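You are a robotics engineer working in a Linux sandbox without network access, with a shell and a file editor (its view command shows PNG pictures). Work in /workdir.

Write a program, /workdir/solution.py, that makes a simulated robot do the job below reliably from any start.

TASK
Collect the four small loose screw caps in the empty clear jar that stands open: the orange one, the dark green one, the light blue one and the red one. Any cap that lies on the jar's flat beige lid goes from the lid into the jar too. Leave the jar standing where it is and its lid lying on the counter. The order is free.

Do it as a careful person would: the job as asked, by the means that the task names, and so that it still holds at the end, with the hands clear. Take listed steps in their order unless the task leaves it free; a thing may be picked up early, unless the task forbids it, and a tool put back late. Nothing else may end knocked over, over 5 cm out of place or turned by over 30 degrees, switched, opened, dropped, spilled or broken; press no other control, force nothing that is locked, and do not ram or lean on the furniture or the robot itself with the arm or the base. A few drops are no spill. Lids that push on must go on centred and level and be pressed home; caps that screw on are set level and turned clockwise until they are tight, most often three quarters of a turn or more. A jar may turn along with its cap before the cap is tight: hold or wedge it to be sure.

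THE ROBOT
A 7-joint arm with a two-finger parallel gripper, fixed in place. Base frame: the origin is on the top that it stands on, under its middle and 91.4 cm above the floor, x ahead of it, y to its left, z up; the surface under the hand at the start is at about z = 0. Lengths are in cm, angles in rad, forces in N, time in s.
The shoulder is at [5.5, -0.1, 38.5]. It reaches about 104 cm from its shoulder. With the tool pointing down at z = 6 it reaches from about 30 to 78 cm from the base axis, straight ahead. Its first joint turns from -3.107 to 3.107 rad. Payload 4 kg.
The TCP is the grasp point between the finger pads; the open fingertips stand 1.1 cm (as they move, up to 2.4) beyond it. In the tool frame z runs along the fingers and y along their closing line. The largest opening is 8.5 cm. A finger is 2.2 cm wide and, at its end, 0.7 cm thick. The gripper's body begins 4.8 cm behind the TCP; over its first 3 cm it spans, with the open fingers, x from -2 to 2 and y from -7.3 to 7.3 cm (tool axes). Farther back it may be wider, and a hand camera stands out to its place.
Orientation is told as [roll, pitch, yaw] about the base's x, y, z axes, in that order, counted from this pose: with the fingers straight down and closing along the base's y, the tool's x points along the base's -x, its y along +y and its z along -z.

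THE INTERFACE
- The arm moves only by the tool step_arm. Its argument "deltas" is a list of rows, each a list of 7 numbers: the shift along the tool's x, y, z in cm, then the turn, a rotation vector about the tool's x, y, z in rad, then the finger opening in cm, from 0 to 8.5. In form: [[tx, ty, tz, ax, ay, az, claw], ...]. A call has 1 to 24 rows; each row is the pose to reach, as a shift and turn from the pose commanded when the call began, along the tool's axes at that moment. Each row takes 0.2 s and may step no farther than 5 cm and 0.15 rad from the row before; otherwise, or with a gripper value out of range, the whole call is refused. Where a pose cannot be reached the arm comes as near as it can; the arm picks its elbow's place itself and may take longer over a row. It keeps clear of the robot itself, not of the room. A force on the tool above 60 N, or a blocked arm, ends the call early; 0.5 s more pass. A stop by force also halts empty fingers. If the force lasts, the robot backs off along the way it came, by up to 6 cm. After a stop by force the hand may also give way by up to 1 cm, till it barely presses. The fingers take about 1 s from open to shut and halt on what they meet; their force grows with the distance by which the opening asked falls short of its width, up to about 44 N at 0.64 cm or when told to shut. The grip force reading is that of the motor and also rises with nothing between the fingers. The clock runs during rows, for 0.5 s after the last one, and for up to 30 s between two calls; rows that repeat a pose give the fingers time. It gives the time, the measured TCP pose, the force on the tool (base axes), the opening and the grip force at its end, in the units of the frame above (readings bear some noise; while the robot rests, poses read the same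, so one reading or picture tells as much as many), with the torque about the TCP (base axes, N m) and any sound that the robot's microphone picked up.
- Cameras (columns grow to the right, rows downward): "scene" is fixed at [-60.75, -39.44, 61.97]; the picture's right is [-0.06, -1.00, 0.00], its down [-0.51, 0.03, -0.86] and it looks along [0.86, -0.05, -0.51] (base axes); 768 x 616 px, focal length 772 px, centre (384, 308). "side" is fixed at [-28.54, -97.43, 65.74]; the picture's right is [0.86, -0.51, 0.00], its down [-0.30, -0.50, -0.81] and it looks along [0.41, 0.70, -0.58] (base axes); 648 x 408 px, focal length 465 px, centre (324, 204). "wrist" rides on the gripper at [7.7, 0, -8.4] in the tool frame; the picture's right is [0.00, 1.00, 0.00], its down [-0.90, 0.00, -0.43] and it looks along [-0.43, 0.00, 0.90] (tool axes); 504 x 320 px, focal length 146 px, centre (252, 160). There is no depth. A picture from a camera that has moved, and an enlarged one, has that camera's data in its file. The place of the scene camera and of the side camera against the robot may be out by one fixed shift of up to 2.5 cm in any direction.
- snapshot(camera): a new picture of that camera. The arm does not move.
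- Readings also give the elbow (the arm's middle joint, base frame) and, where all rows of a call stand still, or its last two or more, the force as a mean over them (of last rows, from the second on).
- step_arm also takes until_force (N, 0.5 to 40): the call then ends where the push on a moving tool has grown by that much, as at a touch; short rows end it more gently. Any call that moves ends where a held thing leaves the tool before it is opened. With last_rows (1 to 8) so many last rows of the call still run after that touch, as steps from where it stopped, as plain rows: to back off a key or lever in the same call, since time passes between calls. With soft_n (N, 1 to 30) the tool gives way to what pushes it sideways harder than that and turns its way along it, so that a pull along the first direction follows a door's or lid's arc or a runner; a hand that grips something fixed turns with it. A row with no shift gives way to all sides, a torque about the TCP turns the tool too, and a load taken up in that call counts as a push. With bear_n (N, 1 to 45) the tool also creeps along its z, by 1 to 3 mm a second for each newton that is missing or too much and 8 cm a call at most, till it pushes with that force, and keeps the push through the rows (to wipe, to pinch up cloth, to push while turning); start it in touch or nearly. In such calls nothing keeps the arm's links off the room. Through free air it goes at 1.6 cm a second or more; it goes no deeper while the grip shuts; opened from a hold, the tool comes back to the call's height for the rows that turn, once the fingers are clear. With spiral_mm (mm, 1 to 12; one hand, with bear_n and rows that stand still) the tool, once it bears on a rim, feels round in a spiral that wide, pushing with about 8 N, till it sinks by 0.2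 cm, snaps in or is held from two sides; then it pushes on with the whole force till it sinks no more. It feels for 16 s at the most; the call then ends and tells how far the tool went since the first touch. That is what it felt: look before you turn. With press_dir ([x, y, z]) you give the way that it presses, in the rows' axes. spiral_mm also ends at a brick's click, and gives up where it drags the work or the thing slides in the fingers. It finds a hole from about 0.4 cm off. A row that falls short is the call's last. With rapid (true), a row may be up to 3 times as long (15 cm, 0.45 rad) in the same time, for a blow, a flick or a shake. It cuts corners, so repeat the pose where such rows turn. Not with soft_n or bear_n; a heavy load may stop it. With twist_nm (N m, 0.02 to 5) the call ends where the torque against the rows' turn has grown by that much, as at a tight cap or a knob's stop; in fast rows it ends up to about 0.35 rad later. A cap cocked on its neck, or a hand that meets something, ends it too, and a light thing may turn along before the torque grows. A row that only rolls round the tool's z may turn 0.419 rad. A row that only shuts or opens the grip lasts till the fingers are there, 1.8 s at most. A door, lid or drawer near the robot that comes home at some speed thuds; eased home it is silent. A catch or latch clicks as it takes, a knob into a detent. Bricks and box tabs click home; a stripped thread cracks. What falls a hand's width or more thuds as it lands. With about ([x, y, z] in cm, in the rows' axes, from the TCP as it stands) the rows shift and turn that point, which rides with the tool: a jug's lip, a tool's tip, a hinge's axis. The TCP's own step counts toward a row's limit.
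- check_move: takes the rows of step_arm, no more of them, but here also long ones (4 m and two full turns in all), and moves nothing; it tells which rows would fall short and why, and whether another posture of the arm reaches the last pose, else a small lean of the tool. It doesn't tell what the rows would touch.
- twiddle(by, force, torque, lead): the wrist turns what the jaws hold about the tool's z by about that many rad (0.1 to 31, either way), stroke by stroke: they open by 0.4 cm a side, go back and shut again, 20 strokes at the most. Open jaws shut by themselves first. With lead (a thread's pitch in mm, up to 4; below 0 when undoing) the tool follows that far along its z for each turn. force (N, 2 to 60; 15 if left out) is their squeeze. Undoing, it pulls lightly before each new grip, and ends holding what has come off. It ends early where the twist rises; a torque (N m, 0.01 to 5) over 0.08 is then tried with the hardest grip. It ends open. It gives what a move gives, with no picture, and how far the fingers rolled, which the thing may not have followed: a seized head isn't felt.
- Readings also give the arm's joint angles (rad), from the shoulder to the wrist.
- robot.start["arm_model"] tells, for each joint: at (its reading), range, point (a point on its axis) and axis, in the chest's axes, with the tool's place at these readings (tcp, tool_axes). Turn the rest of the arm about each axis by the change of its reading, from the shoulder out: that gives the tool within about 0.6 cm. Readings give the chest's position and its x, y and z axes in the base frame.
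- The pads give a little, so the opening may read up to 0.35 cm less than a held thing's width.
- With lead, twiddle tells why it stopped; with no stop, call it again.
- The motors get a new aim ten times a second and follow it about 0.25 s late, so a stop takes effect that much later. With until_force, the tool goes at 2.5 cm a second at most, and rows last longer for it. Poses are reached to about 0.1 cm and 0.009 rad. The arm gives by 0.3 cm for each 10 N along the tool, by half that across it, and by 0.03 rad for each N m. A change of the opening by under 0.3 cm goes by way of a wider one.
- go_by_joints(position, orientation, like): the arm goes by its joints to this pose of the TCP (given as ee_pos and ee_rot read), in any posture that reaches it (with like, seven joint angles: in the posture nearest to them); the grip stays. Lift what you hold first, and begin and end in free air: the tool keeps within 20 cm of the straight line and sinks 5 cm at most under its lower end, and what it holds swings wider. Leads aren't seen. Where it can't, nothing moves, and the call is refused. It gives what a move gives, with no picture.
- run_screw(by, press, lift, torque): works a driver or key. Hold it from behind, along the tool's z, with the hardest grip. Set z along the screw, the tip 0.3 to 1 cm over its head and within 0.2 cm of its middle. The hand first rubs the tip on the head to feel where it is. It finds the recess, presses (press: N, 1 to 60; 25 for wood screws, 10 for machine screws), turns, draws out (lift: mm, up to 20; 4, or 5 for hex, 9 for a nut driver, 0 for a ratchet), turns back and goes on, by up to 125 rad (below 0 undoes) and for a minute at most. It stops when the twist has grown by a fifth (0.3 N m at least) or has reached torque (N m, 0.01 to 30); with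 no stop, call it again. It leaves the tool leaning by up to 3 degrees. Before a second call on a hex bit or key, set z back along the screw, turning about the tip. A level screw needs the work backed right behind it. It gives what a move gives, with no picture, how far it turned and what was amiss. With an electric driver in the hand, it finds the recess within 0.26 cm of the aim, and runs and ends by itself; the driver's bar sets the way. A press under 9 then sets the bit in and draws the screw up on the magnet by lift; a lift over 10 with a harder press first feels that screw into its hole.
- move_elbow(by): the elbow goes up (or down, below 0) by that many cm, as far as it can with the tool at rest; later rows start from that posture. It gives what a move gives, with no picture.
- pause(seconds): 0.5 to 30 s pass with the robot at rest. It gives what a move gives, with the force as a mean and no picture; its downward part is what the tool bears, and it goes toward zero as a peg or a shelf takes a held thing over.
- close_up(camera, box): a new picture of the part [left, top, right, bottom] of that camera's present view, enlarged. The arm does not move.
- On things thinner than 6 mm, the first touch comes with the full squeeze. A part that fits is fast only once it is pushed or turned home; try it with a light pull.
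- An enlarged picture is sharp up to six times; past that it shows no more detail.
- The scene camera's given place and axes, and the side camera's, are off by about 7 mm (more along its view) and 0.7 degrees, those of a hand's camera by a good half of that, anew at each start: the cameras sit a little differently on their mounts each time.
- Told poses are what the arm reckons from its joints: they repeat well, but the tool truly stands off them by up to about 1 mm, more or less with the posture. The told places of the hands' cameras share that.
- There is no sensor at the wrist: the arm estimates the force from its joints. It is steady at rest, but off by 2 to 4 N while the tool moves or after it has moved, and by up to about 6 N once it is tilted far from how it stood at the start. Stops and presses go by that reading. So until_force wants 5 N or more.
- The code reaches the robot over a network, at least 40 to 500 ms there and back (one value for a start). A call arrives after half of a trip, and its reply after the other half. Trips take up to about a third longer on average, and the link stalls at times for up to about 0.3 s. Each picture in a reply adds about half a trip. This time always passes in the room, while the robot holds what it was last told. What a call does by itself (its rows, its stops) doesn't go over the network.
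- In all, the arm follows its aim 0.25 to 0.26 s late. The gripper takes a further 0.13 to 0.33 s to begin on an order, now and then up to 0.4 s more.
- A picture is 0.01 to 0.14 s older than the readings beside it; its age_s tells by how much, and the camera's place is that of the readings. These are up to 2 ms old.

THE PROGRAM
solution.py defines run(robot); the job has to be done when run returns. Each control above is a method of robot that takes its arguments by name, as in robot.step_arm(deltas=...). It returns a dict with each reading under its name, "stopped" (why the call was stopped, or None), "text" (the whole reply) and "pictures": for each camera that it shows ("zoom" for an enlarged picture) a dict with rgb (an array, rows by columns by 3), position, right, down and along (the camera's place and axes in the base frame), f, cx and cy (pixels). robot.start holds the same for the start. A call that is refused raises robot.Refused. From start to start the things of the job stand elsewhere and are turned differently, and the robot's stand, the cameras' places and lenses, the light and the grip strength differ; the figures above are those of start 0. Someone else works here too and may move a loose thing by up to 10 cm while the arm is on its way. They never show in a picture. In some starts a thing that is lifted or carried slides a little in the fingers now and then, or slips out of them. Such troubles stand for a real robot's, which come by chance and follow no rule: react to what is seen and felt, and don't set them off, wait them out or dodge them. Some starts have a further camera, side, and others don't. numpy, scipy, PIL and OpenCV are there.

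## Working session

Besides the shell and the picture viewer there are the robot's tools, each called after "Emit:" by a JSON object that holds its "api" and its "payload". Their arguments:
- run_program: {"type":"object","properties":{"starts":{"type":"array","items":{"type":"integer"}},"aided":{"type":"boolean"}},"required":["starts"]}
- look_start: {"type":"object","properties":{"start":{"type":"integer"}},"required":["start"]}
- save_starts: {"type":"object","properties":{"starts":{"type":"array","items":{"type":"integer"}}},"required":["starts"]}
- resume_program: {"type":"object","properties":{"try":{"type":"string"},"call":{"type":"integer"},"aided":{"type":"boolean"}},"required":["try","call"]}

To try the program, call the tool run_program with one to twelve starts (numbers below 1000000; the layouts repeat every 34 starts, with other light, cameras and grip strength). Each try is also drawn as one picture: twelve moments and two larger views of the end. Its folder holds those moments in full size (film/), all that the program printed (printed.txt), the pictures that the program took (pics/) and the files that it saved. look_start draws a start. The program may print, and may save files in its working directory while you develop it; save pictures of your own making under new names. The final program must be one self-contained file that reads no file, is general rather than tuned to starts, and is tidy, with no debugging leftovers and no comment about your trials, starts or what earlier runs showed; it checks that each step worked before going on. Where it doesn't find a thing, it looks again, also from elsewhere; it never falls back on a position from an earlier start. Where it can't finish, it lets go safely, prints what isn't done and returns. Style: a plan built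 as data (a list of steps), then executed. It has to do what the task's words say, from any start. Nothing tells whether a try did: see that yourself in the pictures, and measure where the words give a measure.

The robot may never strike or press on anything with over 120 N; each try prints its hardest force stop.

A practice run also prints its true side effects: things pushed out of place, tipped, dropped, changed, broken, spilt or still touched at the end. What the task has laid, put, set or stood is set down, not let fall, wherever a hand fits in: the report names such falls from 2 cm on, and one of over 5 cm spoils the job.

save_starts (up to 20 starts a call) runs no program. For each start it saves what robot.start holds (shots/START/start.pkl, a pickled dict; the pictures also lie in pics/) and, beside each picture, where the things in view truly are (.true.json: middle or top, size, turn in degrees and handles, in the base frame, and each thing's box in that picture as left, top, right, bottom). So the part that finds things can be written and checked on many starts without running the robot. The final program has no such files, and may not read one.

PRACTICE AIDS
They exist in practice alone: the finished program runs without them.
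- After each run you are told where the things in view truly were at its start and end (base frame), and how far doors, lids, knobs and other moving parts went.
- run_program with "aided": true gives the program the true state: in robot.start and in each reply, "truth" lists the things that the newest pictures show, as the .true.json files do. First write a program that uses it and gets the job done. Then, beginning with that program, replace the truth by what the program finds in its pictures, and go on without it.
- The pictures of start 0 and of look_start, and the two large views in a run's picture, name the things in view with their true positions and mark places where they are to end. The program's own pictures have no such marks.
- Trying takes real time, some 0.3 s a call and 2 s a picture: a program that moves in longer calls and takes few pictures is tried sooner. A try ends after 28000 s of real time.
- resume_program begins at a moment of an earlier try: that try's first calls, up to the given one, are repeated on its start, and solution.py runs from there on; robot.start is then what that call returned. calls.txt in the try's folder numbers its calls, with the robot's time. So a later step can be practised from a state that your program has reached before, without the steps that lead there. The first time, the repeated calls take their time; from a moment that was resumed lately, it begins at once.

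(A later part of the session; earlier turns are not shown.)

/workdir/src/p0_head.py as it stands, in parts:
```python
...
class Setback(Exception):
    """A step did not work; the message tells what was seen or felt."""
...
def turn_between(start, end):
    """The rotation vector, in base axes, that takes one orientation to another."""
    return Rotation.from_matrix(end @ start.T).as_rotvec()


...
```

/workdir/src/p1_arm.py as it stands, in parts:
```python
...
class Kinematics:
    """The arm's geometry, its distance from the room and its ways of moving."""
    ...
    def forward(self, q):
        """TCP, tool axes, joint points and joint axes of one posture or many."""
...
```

```bash
cd /workdir; ls; ls runs; cat src/p0_head.py; cat src/p1_arm.py
```

```text
explore1.py
handview.py
head0.py
kin0.py
lib0.py
pics
runs
sheet.py
shots
show.py
solution.py
src
start0
t_route.py
view
003_start0
004_start0
004_start1
004_start7
005_start0
005_start9
006_start9
007_start9
008_start0
008_start10
008_start2
008_start9
"""Collect four loose screw caps in the open clear jar.

Lengths are in cm, angles in rad and forces in N, in the robot's base frame.
"""
from dataclasses import dataclass, field

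import cv2
import numpy as np
from scipy.optimize import least_squares
from scipy.spatial.transform import Rotation

INF = 1e3
UP = np.array([0.0, 0.0, 1.0])
TOOL_DOWN = np.diag([-1.0, 1.0, -1.0])


class Setback(Exception):
    """A step did not work; the message tells what was seen or felt."""


def turn(rotvec):
    return Rotation.from_rotvec(rotvec).as_matrix()


def turn_between(start, end):
    """The rotation vector, in base axes, that takes one orientation to another."""
    return Rotation.from_matrix(end @ start.T).as_rotvec()


def tool_axes(yaw, lean=0.0):
    """Fingers down, turned by yaw, the wrist leaning toward the camera's side."""
    return turn([0, 0, yaw]) @ turn([0, -lean, 0]) @ TOOL_DOWN


def box_distance(points, low, high):
    """Signed distance of points from an axis-aligned box."""
    out = np.maximum(np.asarray(low) - points, points - np.asarray(high))
    return np.linalg.norm(np.maximum(out, 0), axis=-1) + np.minimum(out.max(-1), 0)


# ---------------------------------------------------------------- the arm

# The fixed work cell as boxes (low corner, high corner).
CUPBOARDS = ((17, -INF, 68.5), (INF, INF, INF))
BACK_WALL = ((49.5, -INF, -INF), (INF, INF, INF))
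APPLIANCE_ROW = ((21, -INF, -INF), (INF, INF, 25))
STAND = ((-14, -14, -INF), (14, INF, 13))
MAST = ((-12, 10, -INF), (2, INF, INF))
COUNTER = ((-INF, -INF, -INF), (INF, INF, 17))
ROOM = (CUPBOARDS, BACK_WALL, APPLIANCE_ROW, STAND, MAST, COUNTER)

# Balls that cover the arm: (from joint, to joint, part of the way, shift along the hinge, radius).
LINK_BALLS = ((1, 3, 0.75, 0, 6.0), (3, 3, 0, 2.5, 5.2), (3, 3, 0, -2.5, 5.2), (3, 5, 0.3, 0, 6.0),
              (3, 5, 0.65, 0, 5.0), (5, 5, 0, 1.5, 4.5), (5, 5, 0, -1.5, 4.5))
ROOM_MARGIN, ROOM_COMFORT = 2.5, 10.0
JOINT_MARGIN, JOINT_COMFORT = 0.06, 0.5


class Kinematics:
    """The arm's geometry, its distance from the room and its ways of moving."""

    def __init__(self, start):
        model = start["arm_model"]
        chest = np.array(start["chest axes"]).T
        origin = np.array(start["chest position"])
        self.zero = np.array(model["at"])
        self.low, self.high = np.array(model["range"]).T
        self.points = np.array(model["point"]) @ chest.T + origin
        axes = np.array(model["axis"]) @ chest.T
        self.axes = axes / np.linalg.norm(axes, axis=1, keepdims=True)
        self.crosses = np.cross(np.eye(3), self.axes[:, None])
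        self.tcp = chest @ model["tcp"] + origin
        self.tool = chest @ np.array(model["tool_axes"]).T

    def forward(self, q):
        """TCP, tool axes, joint points and joint axes of one posture or many."""
        angles = (np.asarray(q) - self.zero)[..., None, None]
        turns = np.eye(3) + np.sin(angles) * self.crosses + (1 - np.cos(angles)) * (self.crosses @ self.crosses)
        rot = np.broadcast_to(np.eye(3), turns.shape[:-3] + (3, 3))
        shift = np.zeros(3)
        points, axes = [], []
        for i, point in enumerate(self.points):
            points.append(rot @ point + shift)
            axes.append(rot @ self.axes[i])
            rot = rot @ turns[..., i, :, :]
            shift = points[-1] - rot @ point
        return rot @ self.tcp + shift, rot @ self.tool, np.stack(points, -2), np.stack(axes, -2)

    @staticmethod
    def room_gaps(joints, hinges):
        """The distance of each link ball from each box of the room."""
        a, b, part, shift, radius = map(np.array, zip(*LINK_BALLS))
        balls = joints[..., a, :] + part[:, None] * (joints[..., b, :] - joints[..., a, :])
        balls = balls + shift[:, None] * hinges[..., b, :]
        return np.concatenate([box_distance(balls, *box) - radius for box in ROOM], -1)

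    def joint_gaps(self, q):
        return np.minimum(q - self.low, self.high - q)

    def is_free(self, start, path):
        """Whether a path keeps off the room and the joints' ends, or gets no nearer."""
        room = np.minimum(self.room_gaps(*self.forward(start)[2:]) - 0.2, ROOM_MARGIN)
        ends = np.minimum(self.joint_gaps(start) - 0.005, JOINT_MARGIN)
        return bool((self.room_gaps(*self.forward(path)[2:]) > room).all() and (self.joint_gaps(path) > ends).all())

    def line_poses(self, q, position, axes, spin, step):
        """Tool poses on the straight way to a pose, with an extra spin about the vertical."""
        start, tool = self.forward(q)[:2]
        twist = turn_between(tool, axes)
        count = int(max(np.linalg.norm(position - start), 15 * np.linalg.norm(twist + spin * UP)) / step) + 3
        return [(start + part * (position - start), turn(part * spin * UP) @ turn(part * twist) @ tool)
                for part in np.linspace(0, 1, count)]

    def after_line(self, start, position, axes):
        """The posture in which step_arm ends a straight move, or None if that move is unsafe.

        The arm follows such a move with the least joint motion.
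        """
        path = [start]
        for point, tool in self.line_poses(start, position, axes, 0.0, 1.0)[1:]:
            tcp, now, joints, hinges = self.forward(path[-1])
            jacobian = np.vstack([np.cross(hinges, tcp - joints).T, hinges.T])
            path.append(path[-1] + np.linalg.pinv(jacobian) @ np.r_[point - tcp, turn_between(now, tool)])
        path = np.array(path)
        smooth = np.abs(np.diff(path, axis=0)).max() < 0.25
        return path[-1] if smooth and self.is_free(start, path) else None

    def eased(self, seed, position, axes):
        """The posture near seed for a tool pose that has most room; the tool yields to furniture."""
        def misfit(q):
            tcp, tool, joints, hinges = self.forward(q)
            room, ends = self.room_gaps(joints, hinges), self.joint_gaps(q)
            return np.r_[tcp - position, 60 * turn_between(axes, tool), 0.15 * (q - seed),
                         4 * np.maximum(ROOM_MARGIN + 0.8 - room, 0), 0.02 * np.maximum(ROOM_COMFORT - room, 0),
                         100 * np.maximum(2 * JOINT_MARGIN - ends, 0), 0.3 * np.maximum(JOINT_COMFORT - ends, 0)]

        return least_squares(misfit, seed, method="lm", ftol=1e-4, max_nfev=400).x

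    def _is_direct(self, a, b):
        """Whether the joints can go straight from a to b with the tool near its own straight way."""
        parts = np.linspace(0, 1, 25)[:, None]
        path = a + parts * (b - a)
        tcp, tool = self.forward(path)[:2]
        straying = np.linalg.norm(tcp - (tcp[0] + parts * (tcp[-1] - tcp[0])), axis=1).max()
        sagging = min(tcp[0, 2], tcp[-1, 2]) - tcp[:, 2].min()
        tipping = tool[:, 2, 2].max() - max(tool[0, 2, 2], tool[-1, 2, 2])
        return straying < 3 and sagging < 1 and tipping < 0.02 and self.is_free(a, path)

    def route(self, start, position, axes, spin=0.0):
        """A few postures for go_by_joints that lead safely to a tool pose, or None.

        An arm that stands too near the furniture first backs straight away from it.
        """
        stops = []
        tcp, tool, joints, hinges = self.forward(start)
        if self.room_gaps(joints, hinges).min() < ROOM_MARGIN - 0.5:
            start = self.eased(start, tcp, tool)
            stops.append(start)
        dense = [start]
        for pose in self.line_poses(start, position, axes, spin, 4.0):
            dense.append(self.eased(dense[-1], *pose))
        tcp, tool = self.forward(dense[-1])[:2]
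        if np.linalg.norm(tcp - position) > 0.3 or np.linalg.norm(turn_between(tool, axes)) > 0.02:
            return None
        at = 0
        while at < len(dense) - 1:
            at = next((k for k in range(len(dense) - 1, at, -1) if self._is_direct(dense[at], dense[k])), None)
            if at is None:
                return None
            stops.append(dense[at])
        return stops
```

```bash
cd /workdir; cat solution.py; cat t_route.py; cat sheet.py show.py; ls shots/0 shots/0/pics; cat shots/0/pics/*wrist*.true.json | head -80
```

```text
import sys; sys.path.insert(0,'/workdir')
import numpy as np, pickle, cv2
from scipy.spatial.transform import Rotation as Rot
R0=np.diag([-1.,1,-1])
def pose(r): return np.array(r['ee_pos'],float), Rot.from_euler('xyz',r['ee_rot']).as_matrix()@R0
def down(yaw,pitch=0.): return Rot.from_euler('z',yaw).as_matrix()@Rot.from_euler('y',pitch).as_matrix()@R0
class Arm:
    def __init__(s,robot): s.r=robot; s.last=robot.start; s.grip=8.5; s.log=[]
    def go(s,p,R,grip=None,step=4.0,hold=0,**kw):
        if grip is not None: s.grip=grip
        while True:
            p0,Rr=pose(s.last)
            d=Rr.T@(np.array(p,float)-p0); a=Rot.from_matrix(Rr.T@R).as_rotvec()
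            n=max(1,int(np.ceil(max(np.linalg.norm(d)/step,np.linalg.norm(a)/0.14))))
            rows=[[*(d*k/n),*(a*k/n),s.grip] for k in range(1,min(n,24)+1)]
            if n+hold<=24: rows+= [rows[-1]]*hold
            s.last=s.r.step_arm(deltas=[[float(x) for x in r] for r in rows],**kw)
            if n<=24 or s.last['stopped']: return s.last
def proj(c,P):
    d=np.array(P)-c['position']; z=d@c['along']
    return np.array([c['cx']+c['f']*(d@c['right'])/z,c['cy']+c['f']*(d@c['down'])/z]),z
class Kin:
    def __init__(s,start):
        m=start['arm_model']; A=np.array(start['chest axes']).T; c=np.array(start['chest position'])
        s.q0=np.array(m['at']); s.rng=np.array(m['range'])
        s.pt=np.array(m['point'])@A.T+c; s.ax=np.array(m['axis'])@A.T; s.ax/=np.linalg.norm(s.ax,axis=1)[:,None]
        s.tcp=A@np.array(m['tcp'])+c; s.R=A@np.array(m['tool_axes']).T
    def fk(s,q):
        R=np.eye(3); t=np.zeros(3); P=[];X=[]
        for i in range(7):
            P.append(R@s.pt[i]+t); X.append(R@s.ax[i])
            Ri=Rot.from_rotvec(s.ax[i]*(q[i]-s.q0[i])).as_matrix()
            t=t+R@(s.pt[i]-Ri@s.pt[i]); R=R@Ri
        return R@s.tcp+t,R@s.R,np.array(P),np.array(X)
    def jac(s,q):
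        p,R,P,X=s.fk(q)
        return np.vstack([np.cross(X,p-P).T,X.T]),p,R,P
    def track(s,q,p1,R1,n=30):
        q=np.array(q,float); p0,R0,_,_=s.fk(q); a=Rot.from_matrix(R1@R0.T).as_rotvec(); out=[]
        for k in range(1,n+1):
            pt=p0+(np.array(p1)-p0)*k/n; Rt=Rot.from_rotvec(a*k/n).as_matrix()@R0
            for _ in range(2):
                J,p,R,P=s.jac(q); e=np.r_[pt-p,Rot.from_matrix(Rt@R.T).as_rotvec()]
                q=q+np.linalg.pinv(J)@e
            out.append(q.copy())
        return out
from scipy.optimize import least_squares
def ik(k,p,R,qref,ex):
    def res(q):
        pp,RR,P,X=k.fk(q)
        return np.r_[pp-p,30*Rot.from_matrix(RR@R.T).as_rotvec(),0.3*(P[3,0]-ex),0.01*(q-qref)]
    return least_squares(res,np.clip(qref,k.rng[:,0]+.01,k.rng[:,1]-.01),bounds=(k.rng[:,0],k.rng[:,1])).x
def tip(w): return 1.1+np.sqrt(5.75**2-(3.7-(8.54-w)/2)**2)-4.4
def run(robot):
    np.set_printoptions(precision=2,suppress=True,linewidth=200)
    a=Arm(robot); k=Kin(robot.start)
    def gj(p,R,ex=-3):
        q=ik(k,np.array(p,float),R,np.array(a.last['joint angles']),ex)
        a.last=r=robot.go_by_joints(position=list(map(float,p)),orientation=Rot.from_matrix(R@R0.T).as_euler('xyz').tolist(),like=q.tolist())
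        return r
    known={}
    def look(tag):
        r=robot.snapshot(camera='wrist')
        for t in r['truth']:
            if 'size' not in t: continue
            d=t['size'][0]
            n={2.7:'orange',3.2:'green',4.2:'blue',3.6:'red',8.2:'lid'}.get(d) if t['name']!='clear jar' else 'jar'
            if n is None: continue
            c=np.array(t['centre'])
            if n in known and np.linalg.norm(c-known[n]['c'])>0.3: print('  MOVED',tag,a.last['time'],n,known[n]['c'],c,t['tilt'])
            known[n]=dict(c=c,size=t['size'],z=t['foot_top_z'])
    def say(tag):
        r=a.last; print(tag,r['time'],r['ee_pos'],'F',r['force'],'open',r['opening'],r['grasp_force'],'el',r['elbow'],r['stopped'], [l for l in r['text'].split('\n') if 'sound' in l or 'hear' in l])
    gj([0,-48,34],down(0)); look('survey')
    for n,yaw in [('blue',0),('green',np.pi/2),('orange',0.2),('red',np.pi/2)]:
        R=down(yaw); t=known[n]; w=t['size'][0]
        a.go([*t['c'][:2],24],R,grip=w+2); look('above '+n); t=known[n]
        a.go([*t['c'][:2],9],R); look('near '+n); t=known[n]
        z=t['z'][0]+0.3+tip(w)
        a.go([*t['c'][:2],z],R,until_force=8); say('down '+n)
        a.go([*t['c'][:2],z],R,grip=w-1); say('grip '+n); look('grip')
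        a.go([*t['c'][:2],22],R); say('lift'); look('lift')
        j=known['jar']['c']
        a.go([*j[:2],22],R); say('carry'); look('carry'); j=known['jar']['c']
        a.go([*j[:2],22],R)
        zr=15.8-1.2+tip(w)
        a.go([*j[:2],zr],R,until_force=6); say('in'); look('in')
        a.go([*j[:2],zr],R,grip=w+0.5); say('open'); print(a.last['text'][-300:] if n=='blue' else '')
        a.go([*j[:2],24],R); say('out'); look('out')
exec(open('src/p0_head.py').read()+open('src/p1_arm.py').read())
import pickle,time
np.set_printoptions(precision=2,suppress=True,linewidth=200)
for i in range(40):
    s=pickle.load(open(f'shots/{i}/start.pkl','rb')); k=Kinematics(s); q=np.array(s['joint angles'])
    t=time.time()
    g0=k.room_gaps(*k.forward(q)[2:]).min()
    for spin in (0,2*np.pi,-2*np.pi):
        r=k.route(q,np.array([0,-48,29.]),tool_axes(0),spin)
        if r: break
    print(i,'gap %.1f'%g0,'spin %.1f'%spin,None if r is None else len(r),'%.1fs'%(time.time()-t), r and r[-1], r and k.forward(r[-1])[2][3])
    if r and len(r)>1 and i in (5,7,13,14,16,22,11):
        for v in [q]+r: 
            f=k.forward(v); print('      ',v,f[0],f[1][:,2],'el',f[2][3],'wr',f[2][5],'gap %.1f'%k.room_gaps(*f[2:]).min())
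import pickle, numpy as np, cv2
def sheet(cam, ids, w, h, cols, name):
    ims=[]
    for i in ids:
        s=pickle.load(open(f'shots/{i}/start.pkl','rb'))
        im=cv2.resize(s['pictures'][cam]['rgb'][...,::-1].copy(),(w,h),interpolation=cv2.INTER_AREA)
        cv2.putText(im,str(i),(5,20),0,0.7,(0,255,255),2)
        ims.append(im)
    while len(ims)%cols: ims.append(np.zeros_like(ims[0]))
    cv2.imwrite(name,np.vstack([np.hstack(ims[r:r+cols]) for r in range(0,len(ims),cols)]))
sheet('scene',range(20),384,308,5,'view/scene_a.png')
sheet('wrist',range(12),504,320,3,'view/wrist_a.png')
sheet('side',range(20),389,245,5,'view/side_a.png')
import pickle, json, sys, os
import numpy as np
s=pickle.load(open('shots/0/start.pkl','rb'))
for k,v in s.items():
    if k=='pictures':
        for c,p in v.items(): print(c,{a:(b.shape if a=='rgb' else b) for a,b in p.items()})
    else: print(k,v)
for i in range(40):
    s=pickle.load(open(f'shots/{i}/start.pkl','rb'))
    print('==',i,s['ee_pos'],s['ee_rot'],list(s['pictures']), s['pictures']['scene']['position'], s['pictures']['scene']['f'], s['pictures']['wrist']['f'], s['chest position'] if 'chest position' in s else '')
    seen={}
    for c in s['pictures']:
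        t=json.load(open(f'shots/{i}/pics/000_{c}.true.json'))
        for th in t['things']:
            seen[(th['name'],tuple(th['centre']))]=th
    for k,th in seen.items():
        if th['name']!='kettle lid': print('   ',th['name'],th['centre'],th.get('size'),th.get('tilt'),th.get('foot_top_z'))
shots/0:
pics
start.pkl

shots/0/pics:
000_scene.json
000_scene.png
000_scene.true.json
000_side.json
000_side.png
000_side.true.json
000_wrist.json
000_wrist.png
000_wrist.true.json
{"time_s": 0.0, "things": [{"name": "orange bottle cap", "centre": [3.0, -37.0, 2.3], "size": [2.7, 2.6, 1.6], "yaw": -90.0, "tilt": 0, "foot_top_z": [1.5, 3.1], "box": [264, 98, 271, 107]}, {"name": "clear jar", "centre": [1.0, -52.0, 7.9], "size": [9.6, 9.6, 15.8], "yaw": -90.0, "tilt": 0, "foot_top_z": [0.0, 15.8], "box": [200, 77, 238, 115]}, {"name": "lid", "centre": [3.0, -33.2, 2.3], "size": [3.2, 3.2, 1.6], "yaw": -90.0, "tilt": 0, "foot_top_z": [1.5, 3.1], "box": [274, 97, 283, 108]}, {"name": "lid", "centre": [-6.0, -42.0, 0.9], "size": [4.2, 4.2, 1.8], "yaw": -90.0, "tilt": 0, "foot_top_z": [0.0, 1.8], "box": [247, 64, 260, 80]}, {"name": "lid", "centre": [0.0, -64.0, 1.4], "size": [3.6, 3.6, 2.8], "yaw": -90.0, "tilt": 0, "foot_top_z": [0.0, 2.8], "box": [182, 86, 195, 98]}, {"name": "kettle lid", "centre": [33.1, -28.5, 21.5], "handles": [[33.0, -26.9, 23.8]], "moves": "turns", "axis": [1.0, 0.0, 0.0], "pivot": [33.0, -34.4, 21.5], "now": -0.0, "shut_open": [0.0, 82.0], "box": [275, 194, 308, 223]}]}
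```

View /workdir/start0/pics/000_scene.png

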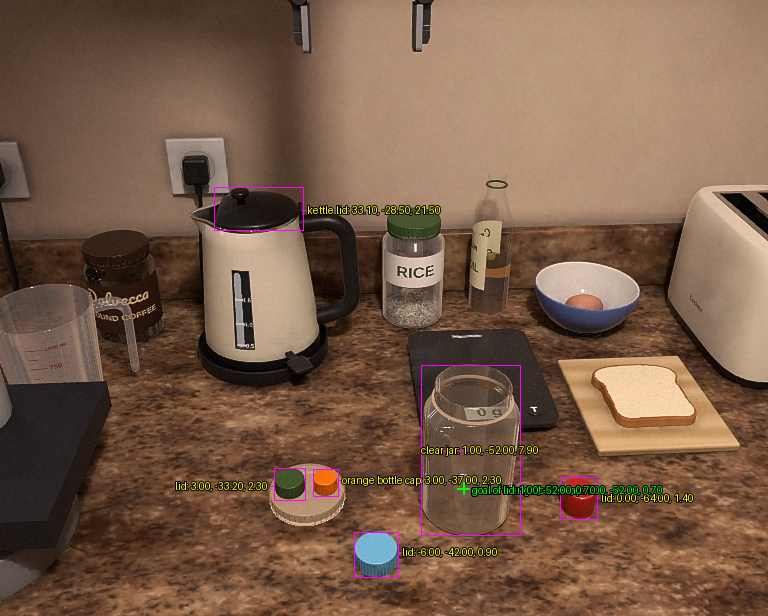

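```bash
cd /workdir; ls runs/008_start0 runs/008_start0/pics | head -80; cat runs/008_start0/printed.txt | head -60; ls view
```

```text
runs/008_start0:
calls.txt
film
film.png
pics
printed.txt
solution.py

runs/008_start0/pics:
000_scene.json
000_scene.png
000_side.json
000_side.png
000_wrist.json
000_wrist.png
002_wrist.json
002_wrist.png
004_wrist.json
004_wrist.png
007_wrist.json
007_wrist.png
011_wrist.json
011_wrist.png
013_wrist.json
013_wrist.png
015_wrist.json
015_wrist.png
019_wrist.json
019_wrist.png
023_wrist.json
023_wrist.png
025_wrist.json
025_wrist.png
028_wrist.json
028_wrist.png
031_wrist.json
031_wrist.png
034_wrist.json
034_wrist.png
036_wrist.json
036_wrist.png
040_wrist.json
040_wrist.png
043_wrist.json
043_wrist.png
046_wrist.json
046_wrist.png
048_wrist.json
048_wrist.png
052_wrist.json
052_wrist.png
054_wrist.json
054_wrist.png
057_wrist.json
057_wrist.png
060_wrist.json
060_wrist.png
064_wrist.json
064_wrist.png
066_wrist.json
066_wrist.png
069_wrist.json
069_wrist.png
073_wrist.json
073_wrist.png
075_wrist.json
075_wrist.png
078_wrist.json
078_wrist.png
081_wrist.json
081_wrist.png
085_wrist.json
085_wrist.png
down blue 10.4 [-6.01, -42.06, 2.58] F [-0.8, 0.6, -0.3] open 6.24 0.0 el [-7.41, -31.4, 63.08] None []
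grip blue 11.9 [-6.0, -41.92, 2.46] F [-0.2, 0.2, 0.7] open 4.2 38.4 el [-7.3, -31.49, 62.99] None []
lift 14.2 [-6.01, -41.92, 22.06] F [0.9, 0.4, -0.6] open 4.2 38.1 el [-5.7, -18.71, 74.31] None []
  MOVED lift 14.2 blue [ -6.  -41.8   0.9] [ -6.  -41.9  20.5] 1
carry 16.2 [0.99, -52.06, 21.98] F [1.0, 1.2, 0.7] open 4.2 37.4 el [-2.51, -25.98, 70.49] None []
  MOVED carry 16.2 blue [ -6.  -41.9  20.5] [  1.  -52.   20.4] 1
in 20.5 [0.99, -51.97, 17.51] F [0.7, 0.2, 3.3] open 4.2 37.6 el [-2.5, -28.2, 68.58] stopped in row 2: the force on the tool changed by as much as was asked; the commanded pose now lies on the row's line, as far along as the tool got []
  MOVED in 20.5 blue [  1.  -52.   20.4] [  1.  -51.9  15.9] 0
open 22.4 [1.0, -52.21, 17.45] F [0.9, 0.6, 11.7] open 4.67 0.0 el [-2.4, -28.21, 68.58] None ['heard: thud']
ening: 4.67
grasp_force: 0.0
joint angles: [-1.841, 0.777, -0.291, 1.538, 0.272, 0.86, -1.688]
elbow: [-2.4, -28.21, 68.58]
joints allow a turn about the tool's z of: [2.443, -5.411]
chest position: [0.01, 0.0, 38.48]
chest axes: [[1.0, 0.0, 0.0], [0.0, 1.0, -0.0002], [0.0, 0.0002, 1.0]]
heard: thud
out 23.6 [0.97, -51.78, 23.38] F [0.0, 0.5, 0.6] open 4.67 0.0 el [-2.19, -25.41, 70.99] None []
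  MOVED out 23.6 blue [  1.  -51.9  15.9] [  1.  -52.1   1.3] 0
down green 32.4 [3.01, -33.24, 4.2] F [-1.0, 0.7, -0.1] open 5.2 0.1 el [0.41, -31.02, 66.41] None []
grip green 33.8 [3.04, -33.22, 4.1] F [-0.4, -0.3, -0.1] open 3.13 35.8 el [-0.19, -31.01, 66.21] None []
lift 36.0 [2.93, -33.15, 22.1] F [0.0, 2.9, 0.9] open 3.13 36.2 el [-6.59, -14.09, 76.11] None []
  MOVED lift 36.0 green [  3.  -33.2   2.3] [  3.  -33.1  20.2] 0
carry 38.2 [0.92, -52.08, 21.91] F [0.5, 0.9, 1.0] open 3.13 36.3 el [-9.19, -26.2, 67.72] None []
  MOVED carry 38.2 green [  3.  -33.1  20.2] [  0.9 -52.   20. ] 0
in 42.4 [1.03, -51.93, 16.9] F [-1.2, 0.3, 0.2] open 3.13 36.7 el [-8.98, -28.21, 65.81] None []
  MOVED in 42.4 green [  0.9 -52.   20. ] [  1.  -51.9  15.1] 0
open 44.2 [0.97, -52.06, 16.98] F [-0.7, 0.6, 0.8] open 3.72 0.0 el [-9.28, -28.21, 65.8] None ['heard: thud']

out 45.4 [0.91, -51.97, 24.0] F [-0.2, 0.4, 1.0] open 3.72 0.1 el [-8.9, -25.29, 68.6] None []
  MOVED out 45.4 green [  1.  -51.9  15.1] [  0.8 -52.    3. ] 0
down orange 53.9 [2.94, -37.02, 4.29] F [0.4, 1.0, 0.7] open 4.73 0.1 el [0.18, -31.32, 66.1] None []
grip orange 55.3 [2.98, -36.99, 4.23] F [1.1, 2.0, 0.7] open 2.6 34.9 el [0.48, -31.4, 65.99] None []
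lift 57.5 [3.06, -37.01, 22.03] F [-0.5, 0.5, -0.7] open 2.6 43.4 el [-1.8, -16.59, 76.41] None []
  MOVED lift 57.5 orange [  3.  -36.9   2.3] [  3.1 -36.9  20.1] 0
carry 59.5 [1.01, -52.03, 21.9] F [0.3, 1.4, -0.6] open 2.6 43.0 el [-3.6, -26.2, 70.01] None []
  MOVED carry 59.5 orange [  3.1 -36.9  20.1] [  1.  -51.9  20. ] 0
in 63.6 [1.03, -52.04, 17.05] F [-0.4, 1.4, 0.5] open 2.6 43.2 el [-3.29, -28.3, 68.21] None []
  MOVED in 63.6 orange [  1.  -51.9  20. ] [  1.  -52.   15.1] 0
open 65.4 [1.01, -51.95, 16.93] F [0.9, 0.1, 0.5] open 3.2 0.0 el [-3.59, -28.4, 68.1] None ['heard: thud']

out 66.6 [0.95, -52.06, 24.06] F [0.1, 0.2, -1.1] open 3.2 0.1 el [-3.2, -25.19, 70.91] None []
  MOVED out 66.6 orange [  1.  -52.   15.1] [  1.  -51.9   4.6] 0
down red 75.5 [-0.0, -63.95, 2.64] F [-0.5, 0.7, 2.0] open 5.59 0.0 el [-7.3, -38.21, 50.2] None []
grip red 77.2 [-0.03, -64.1, 2.75] F [-1.1, 1.0, 3.3] open 3.52 34.9 el [-7.2, -38.28, 49.9] None []
lift 80.1 [0.02, -63.9, 21.83] F [1.2, 0.6, -0.2] open 3.52 43.3 el [-6.69, -33.9, 59.91] None []
  MOVED lift 80.1 red [  0.  -64.    1.4] [  0.1 -63.9  20.5] 0
carry 82.6 [1.02, -52.08, 22.08] F [0.6, 0.8, 1.0] open 3.52 43.2 el [-9.02, -26.19, 67.91] None []
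  MOVED carry 82.6 red [  0.1 -63.9  20.5] [  1.1 -52.   20.7] 0
in 87.0 [1.04, -51.98, 16.9] F [-1.5, 0.1, 1.3] open 3.52 43.6 el [-9.1, -28.19, 65.8] None []
  MOVED in 87.0 red [  1.1 -52.   20.7] [  1.  -52.   15.6] 0
open 88.8 [0.93, -52.06, 16.88] F [-1.8, -0.2, 1.6] open 4.05 0.0 el [-9.08, -28.3, 65.81] None ['heard: thud']

out 90.0 [1.06, -51.93, 24.06] F [0.4, 0.9, 1.3] open 4.05 0.1 el [-8.8, -25.31, 68.61] None []
  MOVED out 90.0 orange [  1.  -51.9   4.6] [  3.2 -50.7  10.7] 110
  MOVED out 90.0 jar [  1.  -52.    7.9] [  1.1 -51.9  15.1] 1
  MOVED out 90.0 green [  0.8 -52.    3. ] [ -1.9 -52.8   9.2] 90
  MOVED out 90.0 blue [  1.  -52.1   1.3] [  1.  -52.1   8.5] 1
  MOVED out 90.0 red [  1.  -52.   15.6] [  3.1 -50.7  11. ] 109
a.png
b.png
scene_a.png
side_a.png
wrist_a.png
```

```bash
cd /workdir; df -h . | tail -1; python3 -c "
import cv2,numpy as np
ids=[2,4,7,13,15,19,23,25,28,57,60,64]
ims=[cv2.imread(f'runs/008_start0/pics/{i:03d}_wrist.png') for i in ids]
cv2.imwrite('view/a.png',np.vstack([np.hstack(ims[r:r+3]) for r in range(0,12,3)]))
"; cat runs/008_start0/pics/002_wrist.json; head -20 runs/008_start0/calls.txt; python3 -c "
import pickle
s=pickle.load(open('shots/0/start.pkl','rb'))
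print(list(s)); print(s['text'][:1500]); print({k:(type(v),v if k!='rgb' else v.dtype) for k,v in s['pictures']['wrist'].items()})"
```

```text
/dev/vda        252G  1.7G   80G   3% /
{"position": [-7.68, -48.02, 42.43], "right": [0.0001, 1.0, 0.0004], "down": [0.904, -0.0003, 0.4275], "along": [0.4275, 0.0004, -0.904], "f": 145.7, "cx": 252.0, "cy": 160.0, "age_s": 0.027}1 2.7 s go_by_joints
2 3.0 s snapshot
3 4.7 s step_arm
4 5.0 s snapshot
5 6.7 s step_arm
6 6.9 s snapshot
7 10.4 s step_arm
8 11.9 s step_arm
9 12.2 s snapshot
10 14.2 s step_arm
11 14.4 s snapshot
12 16.2 s step_arm
13 16.5 s snapshot
14 17.6 s step_arm
15 20.5 s step_arm
16 20.8 s snapshot
17 22.4 s step_arm
18 23.6 s step_arm
19 23.8 s snapshot
20 27.3 s step_arm
['stopped', 'text', 'time', 'ee_pos', 'ee_rot', 'force', 'ft_torque', 'opening', 'grasp_force', 'joint angles', 'elbow', 'chest position', 'chest axes', 'pictures', 'arm_model']
time: 0.0
ee_pos: [7.3, -41.83, 47.58]
ee_rot: [-0.002, 0.0, 0.0]
force: [0.0, 0.0, 0.0]
ft_torque: [0.0, 0.0, 0.0]
opening: 8.52
grasp_force: 0.0
joint angles: [-1.309, 0.248, 0.318, 1.356, -0.077, 1.548, -1.522]
elbow: [8.21, -10.31, 79.19]
chest position: [0.01, -0.01, 38.48]
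chest axes: [[1.0, 0.0, 0.0], [0.0, 1.0, 0.0], [0.0, 0.0, 1.0]]
{'position': (<class 'numpy.ndarray'>, array([ -0.46, -41.75,  55.97])), 'right': (<class 'numpy.ndarray'>, array([ 0.0021,  1.    , -0.0027])), 'down': (<class 'numpy.ndarray'>, array([ 9.024e-01, -8.000e-04,  4.309e-01])), 'along': (<class 'numpy.ndarray'>, array([ 0.4309, -0.0033, -0.9024])), 'f': (<class 'float'>, 145.7), 'cx': (<class 'float'>, 252.0), 'cy': (<class 'float'>, 160.0), 'age_s': (<class 'float'>, 0.03), 'rgb': (<class 'numpy.ndarray'>, dtype('uint8'))}
```

View /workdir/view/a.png

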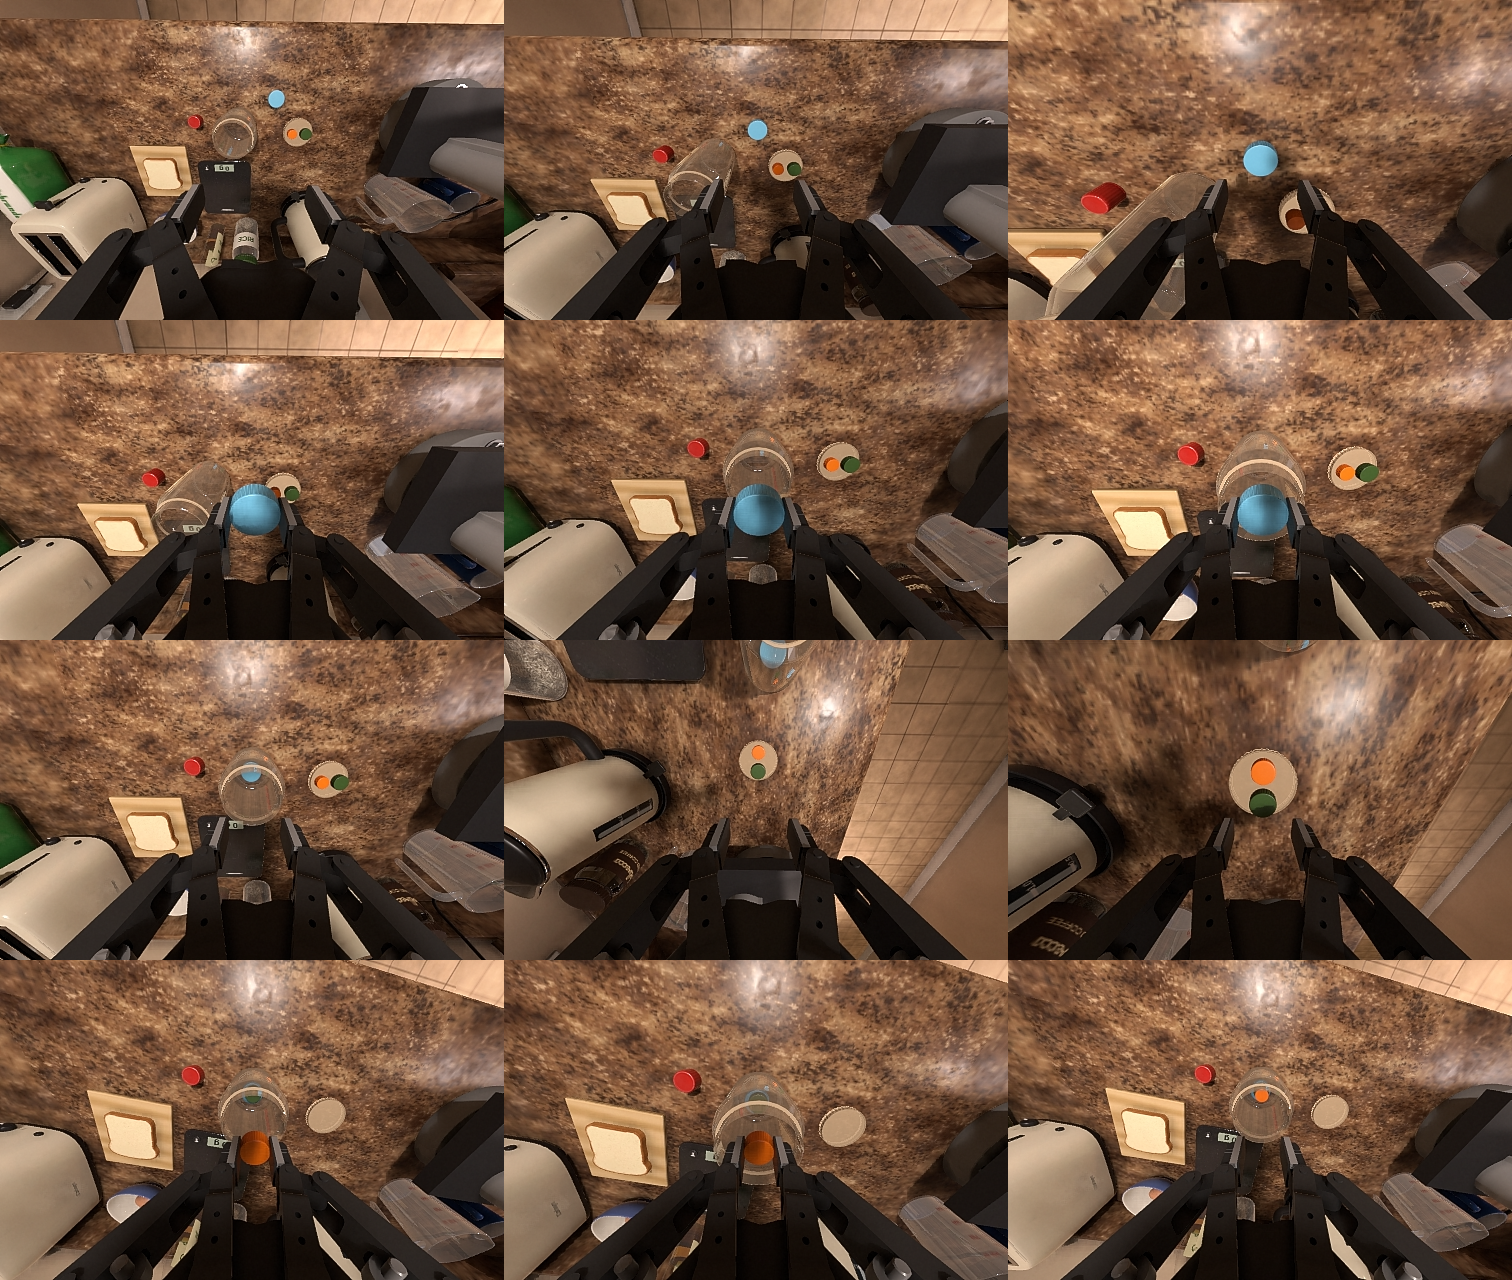

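```bash
cd /workdir; cat > src/p2_motion.py <<'EOF'


TRAVEL_STEP, TURN_STEP, MAX_ROWS = 3.0, 0.12, 24
TOUCH_FORCE = 7.0
FULL_OPENING = 8.5


class Arm:
    """Moves the tool and the fingers, and keeps the newest readings."""

    def __init__(self, robot):
        self.robot = robot
        self.model = Kinematics(robot.start)
        self.reading = robot.start
        self.claw = FULL_OPENING

    @property
    def position(self):
        return np.array(self.reading["ee_pos"])

    @property
    def axes(self):
        return Rotation.from_euler("xyz", self.reading["ee_rot"]).as_matrix() @ TOOL_DOWN

    @property
    def posture(self):
        return np.array(self.reading["joint angles"])

    @property
    def opening(self):
        return self.reading["opening"]

    def _take(self, reading):
        self.reading = reading
        if reading["stopped"]:
            raise Setback(f"the arm {reading['stopped']}")

    def grip(self, opening):
        self.claw = float(np.clip(opening, 0, FULL_OPENING))
        self._take(self.robot.step_arm(deltas=[[0, 0, 0, 0, 0, 0, self.claw]] * 3))

    def wait(self, seconds):
        self.reading = self.robot.pause(seconds=seconds)

    def line(self, position, axes, feel=False):
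        """Move straight to a pose; with feel, go slowly and stop at a touch."""
        guard = {"until_force": TOUCH_FORCE} if feel else {}
        while True:
            shift = self.axes.T @ (position - self.position)
            twist = self.axes.T @ turn_between(self.axes, axes)
            count = 1 + int(max(np.linalg.norm(shift) / TRAVEL_STEP, np.linalg.norm(twist) / TURN_STEP))
            parts = np.arange(1, min(count, MAX_ROWS) + 1) / count
            rows = [(part * np.r_[shift, twist]).tolist() + [self.claw] for part in parts]
            self._take(self.robot.step_arm(deltas=rows, **guard))
            if count <= MAX_ROWS:
                break
        if np.linalg.norm(position - self.position) > 0.8:
            raise Setback("the arm fell short of its pose")

    def travel(self, poses):
        """Go through free air to the first of these poses that can be reached safely, and return it."""
        for pose in poses:
            stops = self.model.way(self.posture, pose)
            if stops is None:
                continue
            for stop in stops:
                tcp, tool = self.model.forward(stop)[:2]
                angles = Rotation.from_matrix(tool @ TOOL_DOWN).as_euler("xyz")
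                self._take(self.robot.go_by_joints(position=tcp.tolist(), orientation=angles.tolist(), like=stop.tolist()))
            self.line(pose.position, pose.axes)
            return pose
        raise Setback("the arm has no safe way there")
EOF
python3 - <<'EOF'
import pickle,numpy as np
s=pickle.load(open('/workdir/shots/0/start.pkl','rb'))
print(s['arm_model'])
EOF
cat runs/00[5-7]_start9/printed.txt | head -40
```

```text
{'at': [-1.30987, 0.24819, 0.318, 1.35542, -0.07749, 1.54741, -1.5214], 'range': [[-3.05433, 3.05433], [-2.19911, 2.19911], [-3.05433, 3.05433], [0.03491, 2.53073], [-3.05433, 3.05433], [-2.04204, 2.04204], [-3.05433, 3.05433]], 'point': [[6.0, 0.0, -12.83], [5.48, -0.14, 0.0], [6.2, -5.29, 20.4], [8.17, -10.32, 40.74], [7.77, -31.16, 40.26], [7.26, -41.74, 40.04], [7.29, -41.78, 23.29]], 'axis': [[0.0, 0.0, 1.0], [0.9661, 0.258, 0.0], [-0.0634, 0.2373, -0.9694], [0.9959, -0.0477, -0.0768], [0.0494, 0.9986, 0.0208], [0.9988, -0.0495, 0.0006], [-0.0005, 0.0026, 1.0]], 'slides': [False, False, False, False, False, False, False], 'tcp': [7.3, -41.82, 9.09], 'tool_axes': [[-1.0, 0.0001, -0.0005], [0.0001, 1.0, -0.0026], [0.0005, -0.0026, -1.0]]}
[-9.97, -47.98, 39.92] [-0.004, -0.598, 0.005] [-10.13, -22.2, 70.4] [-0.3, -2.6, 0.1] [-2.178, 0.709, 0.005, 1.019, -0.492, 1.761, -0.962]
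[-10.07, -47.96, 39.93] [0.016, -1.103, -0.012] [-18.79, -24.4, 62.2] [-0.4, -2.0, 0.0] [-2.349, 0.974, -0.105, 0.871, -0.77, 2.019, -0.965]
[-9.94, -48.01, 40.11] [-0.05, -1.497, 0.049] [-25.8, -22.9, 53.89] [-1.2, -0.6, 0.4] [-2.503, 1.204, -0.473, 0.834, -0.789, 2.051, -1.087]
want [-3, -46, 34] [-2.037  0.471 -0.413  1.507  0.196  1.205 -1.548] got [-2.97, -45.98, 33.99] [0.002, 0.0, 0.002] [-2.007, 0.466, -0.37, 1.506, 0.176, 1.204, -1.529] [-2.39, -16.7, 76.21] dt 2.0 None fk err [ 0.029 -0.039  0.018]
time: 2.0
ee_pos: [-2.97, -45.98, 33.99]
ee_rot: [0.002, 0.0, 0.002]
force: [0.2, -0.4, 2.0]
ft_torque: [-0.06, -0.12, 0.23]
opening: 8.53
grasp_force: 0.1
joint angles: [-2.007, 0.466, -0.37, 1.506, 0.176, 1.204, -1.529]
elbow: [-2.39, -16.7, 76.21]
chest position: [0.01, 0.0, 38.48]
chest axes: [[1.0, 0.0, 0.0], [0.0, 1.0, 0.0], [0.0, 0.0, 1.0]]
want [-3, -46, 34] [-2.242  0.55  -0.768  1.499  0.392  1.252 -1.718] got [-2.97, -45.95, 33.97] [0.002, 0.002, 0.002] [-2.183, 0.522, -0.661, 1.501, 0.332, 1.234, -1.665] [-6.4, -16.51, 75.19] dt 1.7000000000000002 None fk err [-0.059 -0.031 -0.018]
want [-3, -46, 34] [-2.374  0.661 -1.064  1.494  0.585  1.332 -0.38 ] got [-2.99, -45.98, 33.94] [-0.002, -0.002, 1.501] [-2.34, 0.625, -0.979, 1.496, 0.525, 1.304, -0.332] [-11.41, -16.8, 72.9] dt 4.8 None fk err [0.104 0.023 0.004]
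want [-3, -46, 34] [-2.242  0.55  -0.768  1.499  0.392  1.252 -1.718] got [-2.95, -45.99, 33.98] [0.002, 0.004, 0.0] [-2.189, 0.525, -0.675, 1.499, 0.342, 1.237, -1.676] [-6.61, -16.49, 75.11] dt 4.800000000000001 None fk err [-0.075 -0.058  0.043]
want [-3, -47, 34] [-2.218  0.569 -0.753  1.464  0.396  1.265 -1.717] got [-3.02, -47.01, 33.98] [0.003, 0.004, 0.0] [-2.169, 0.546, -0.665, 1.463, 0.347, 1.253, -1.676] [-6.7, -17.39, 74.63] dt 1.0 None fk err [ 0.005 -0.018  0.038]
want [-12, -55, 42] [-2.328  1.141 -0.946  0.353  0.047  2.042 -1.393] got [-11.88, -54.9, 41.95] [-0.005, -0.798, 0.0] [-2.321, 1.138, -0.913, 0.347, 0.021, 2.047, -1.386] [-20.48, -27.2, 56.62] dt 3.8000000000000007 None fk err [ 0.041 -0.002 -0.035]
Traceback (most recent call last):
  File "solution.py", line 68, in run
    gj(p,down(0,pitch))
    ~~^^^^^^^^^^^^^^^^^
  File "solution.py", line 57, in gj
    q=ik(k,np.array(p,float),R,np.array(a.last['joint angles']),ex)
  File "solution.py", line 52, in ik
    return least_squares(res,qref,bounds=(k.rng[:,0],k.rng[:,1])).x
           ~~~~~~~~~~~~~^^^^^^^^^^^^^^^^^^^^^^^^^^^^^^^^^^^^^^^^^
ValueError: Initial guess is outside of provided bounds
[-10.0, -47.97, 39.98] [0.002, -0.602, -0.002] [-10.23, -22.3, 70.3] [-0.9, -1.5, 0.6] [-2.18, 0.712, 0.005, 1.014, -0.494, 1.768, -0.969]
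[-9.98, -48.02, 39.95] [-0.011, -1.096, 0.01] [-18.59, -24.3, 62.51] [-1.6, -2.4, -0.1] [-2.347, 0.967, -0.105, 0.881, -0.768, 2.009, -0.955]
```

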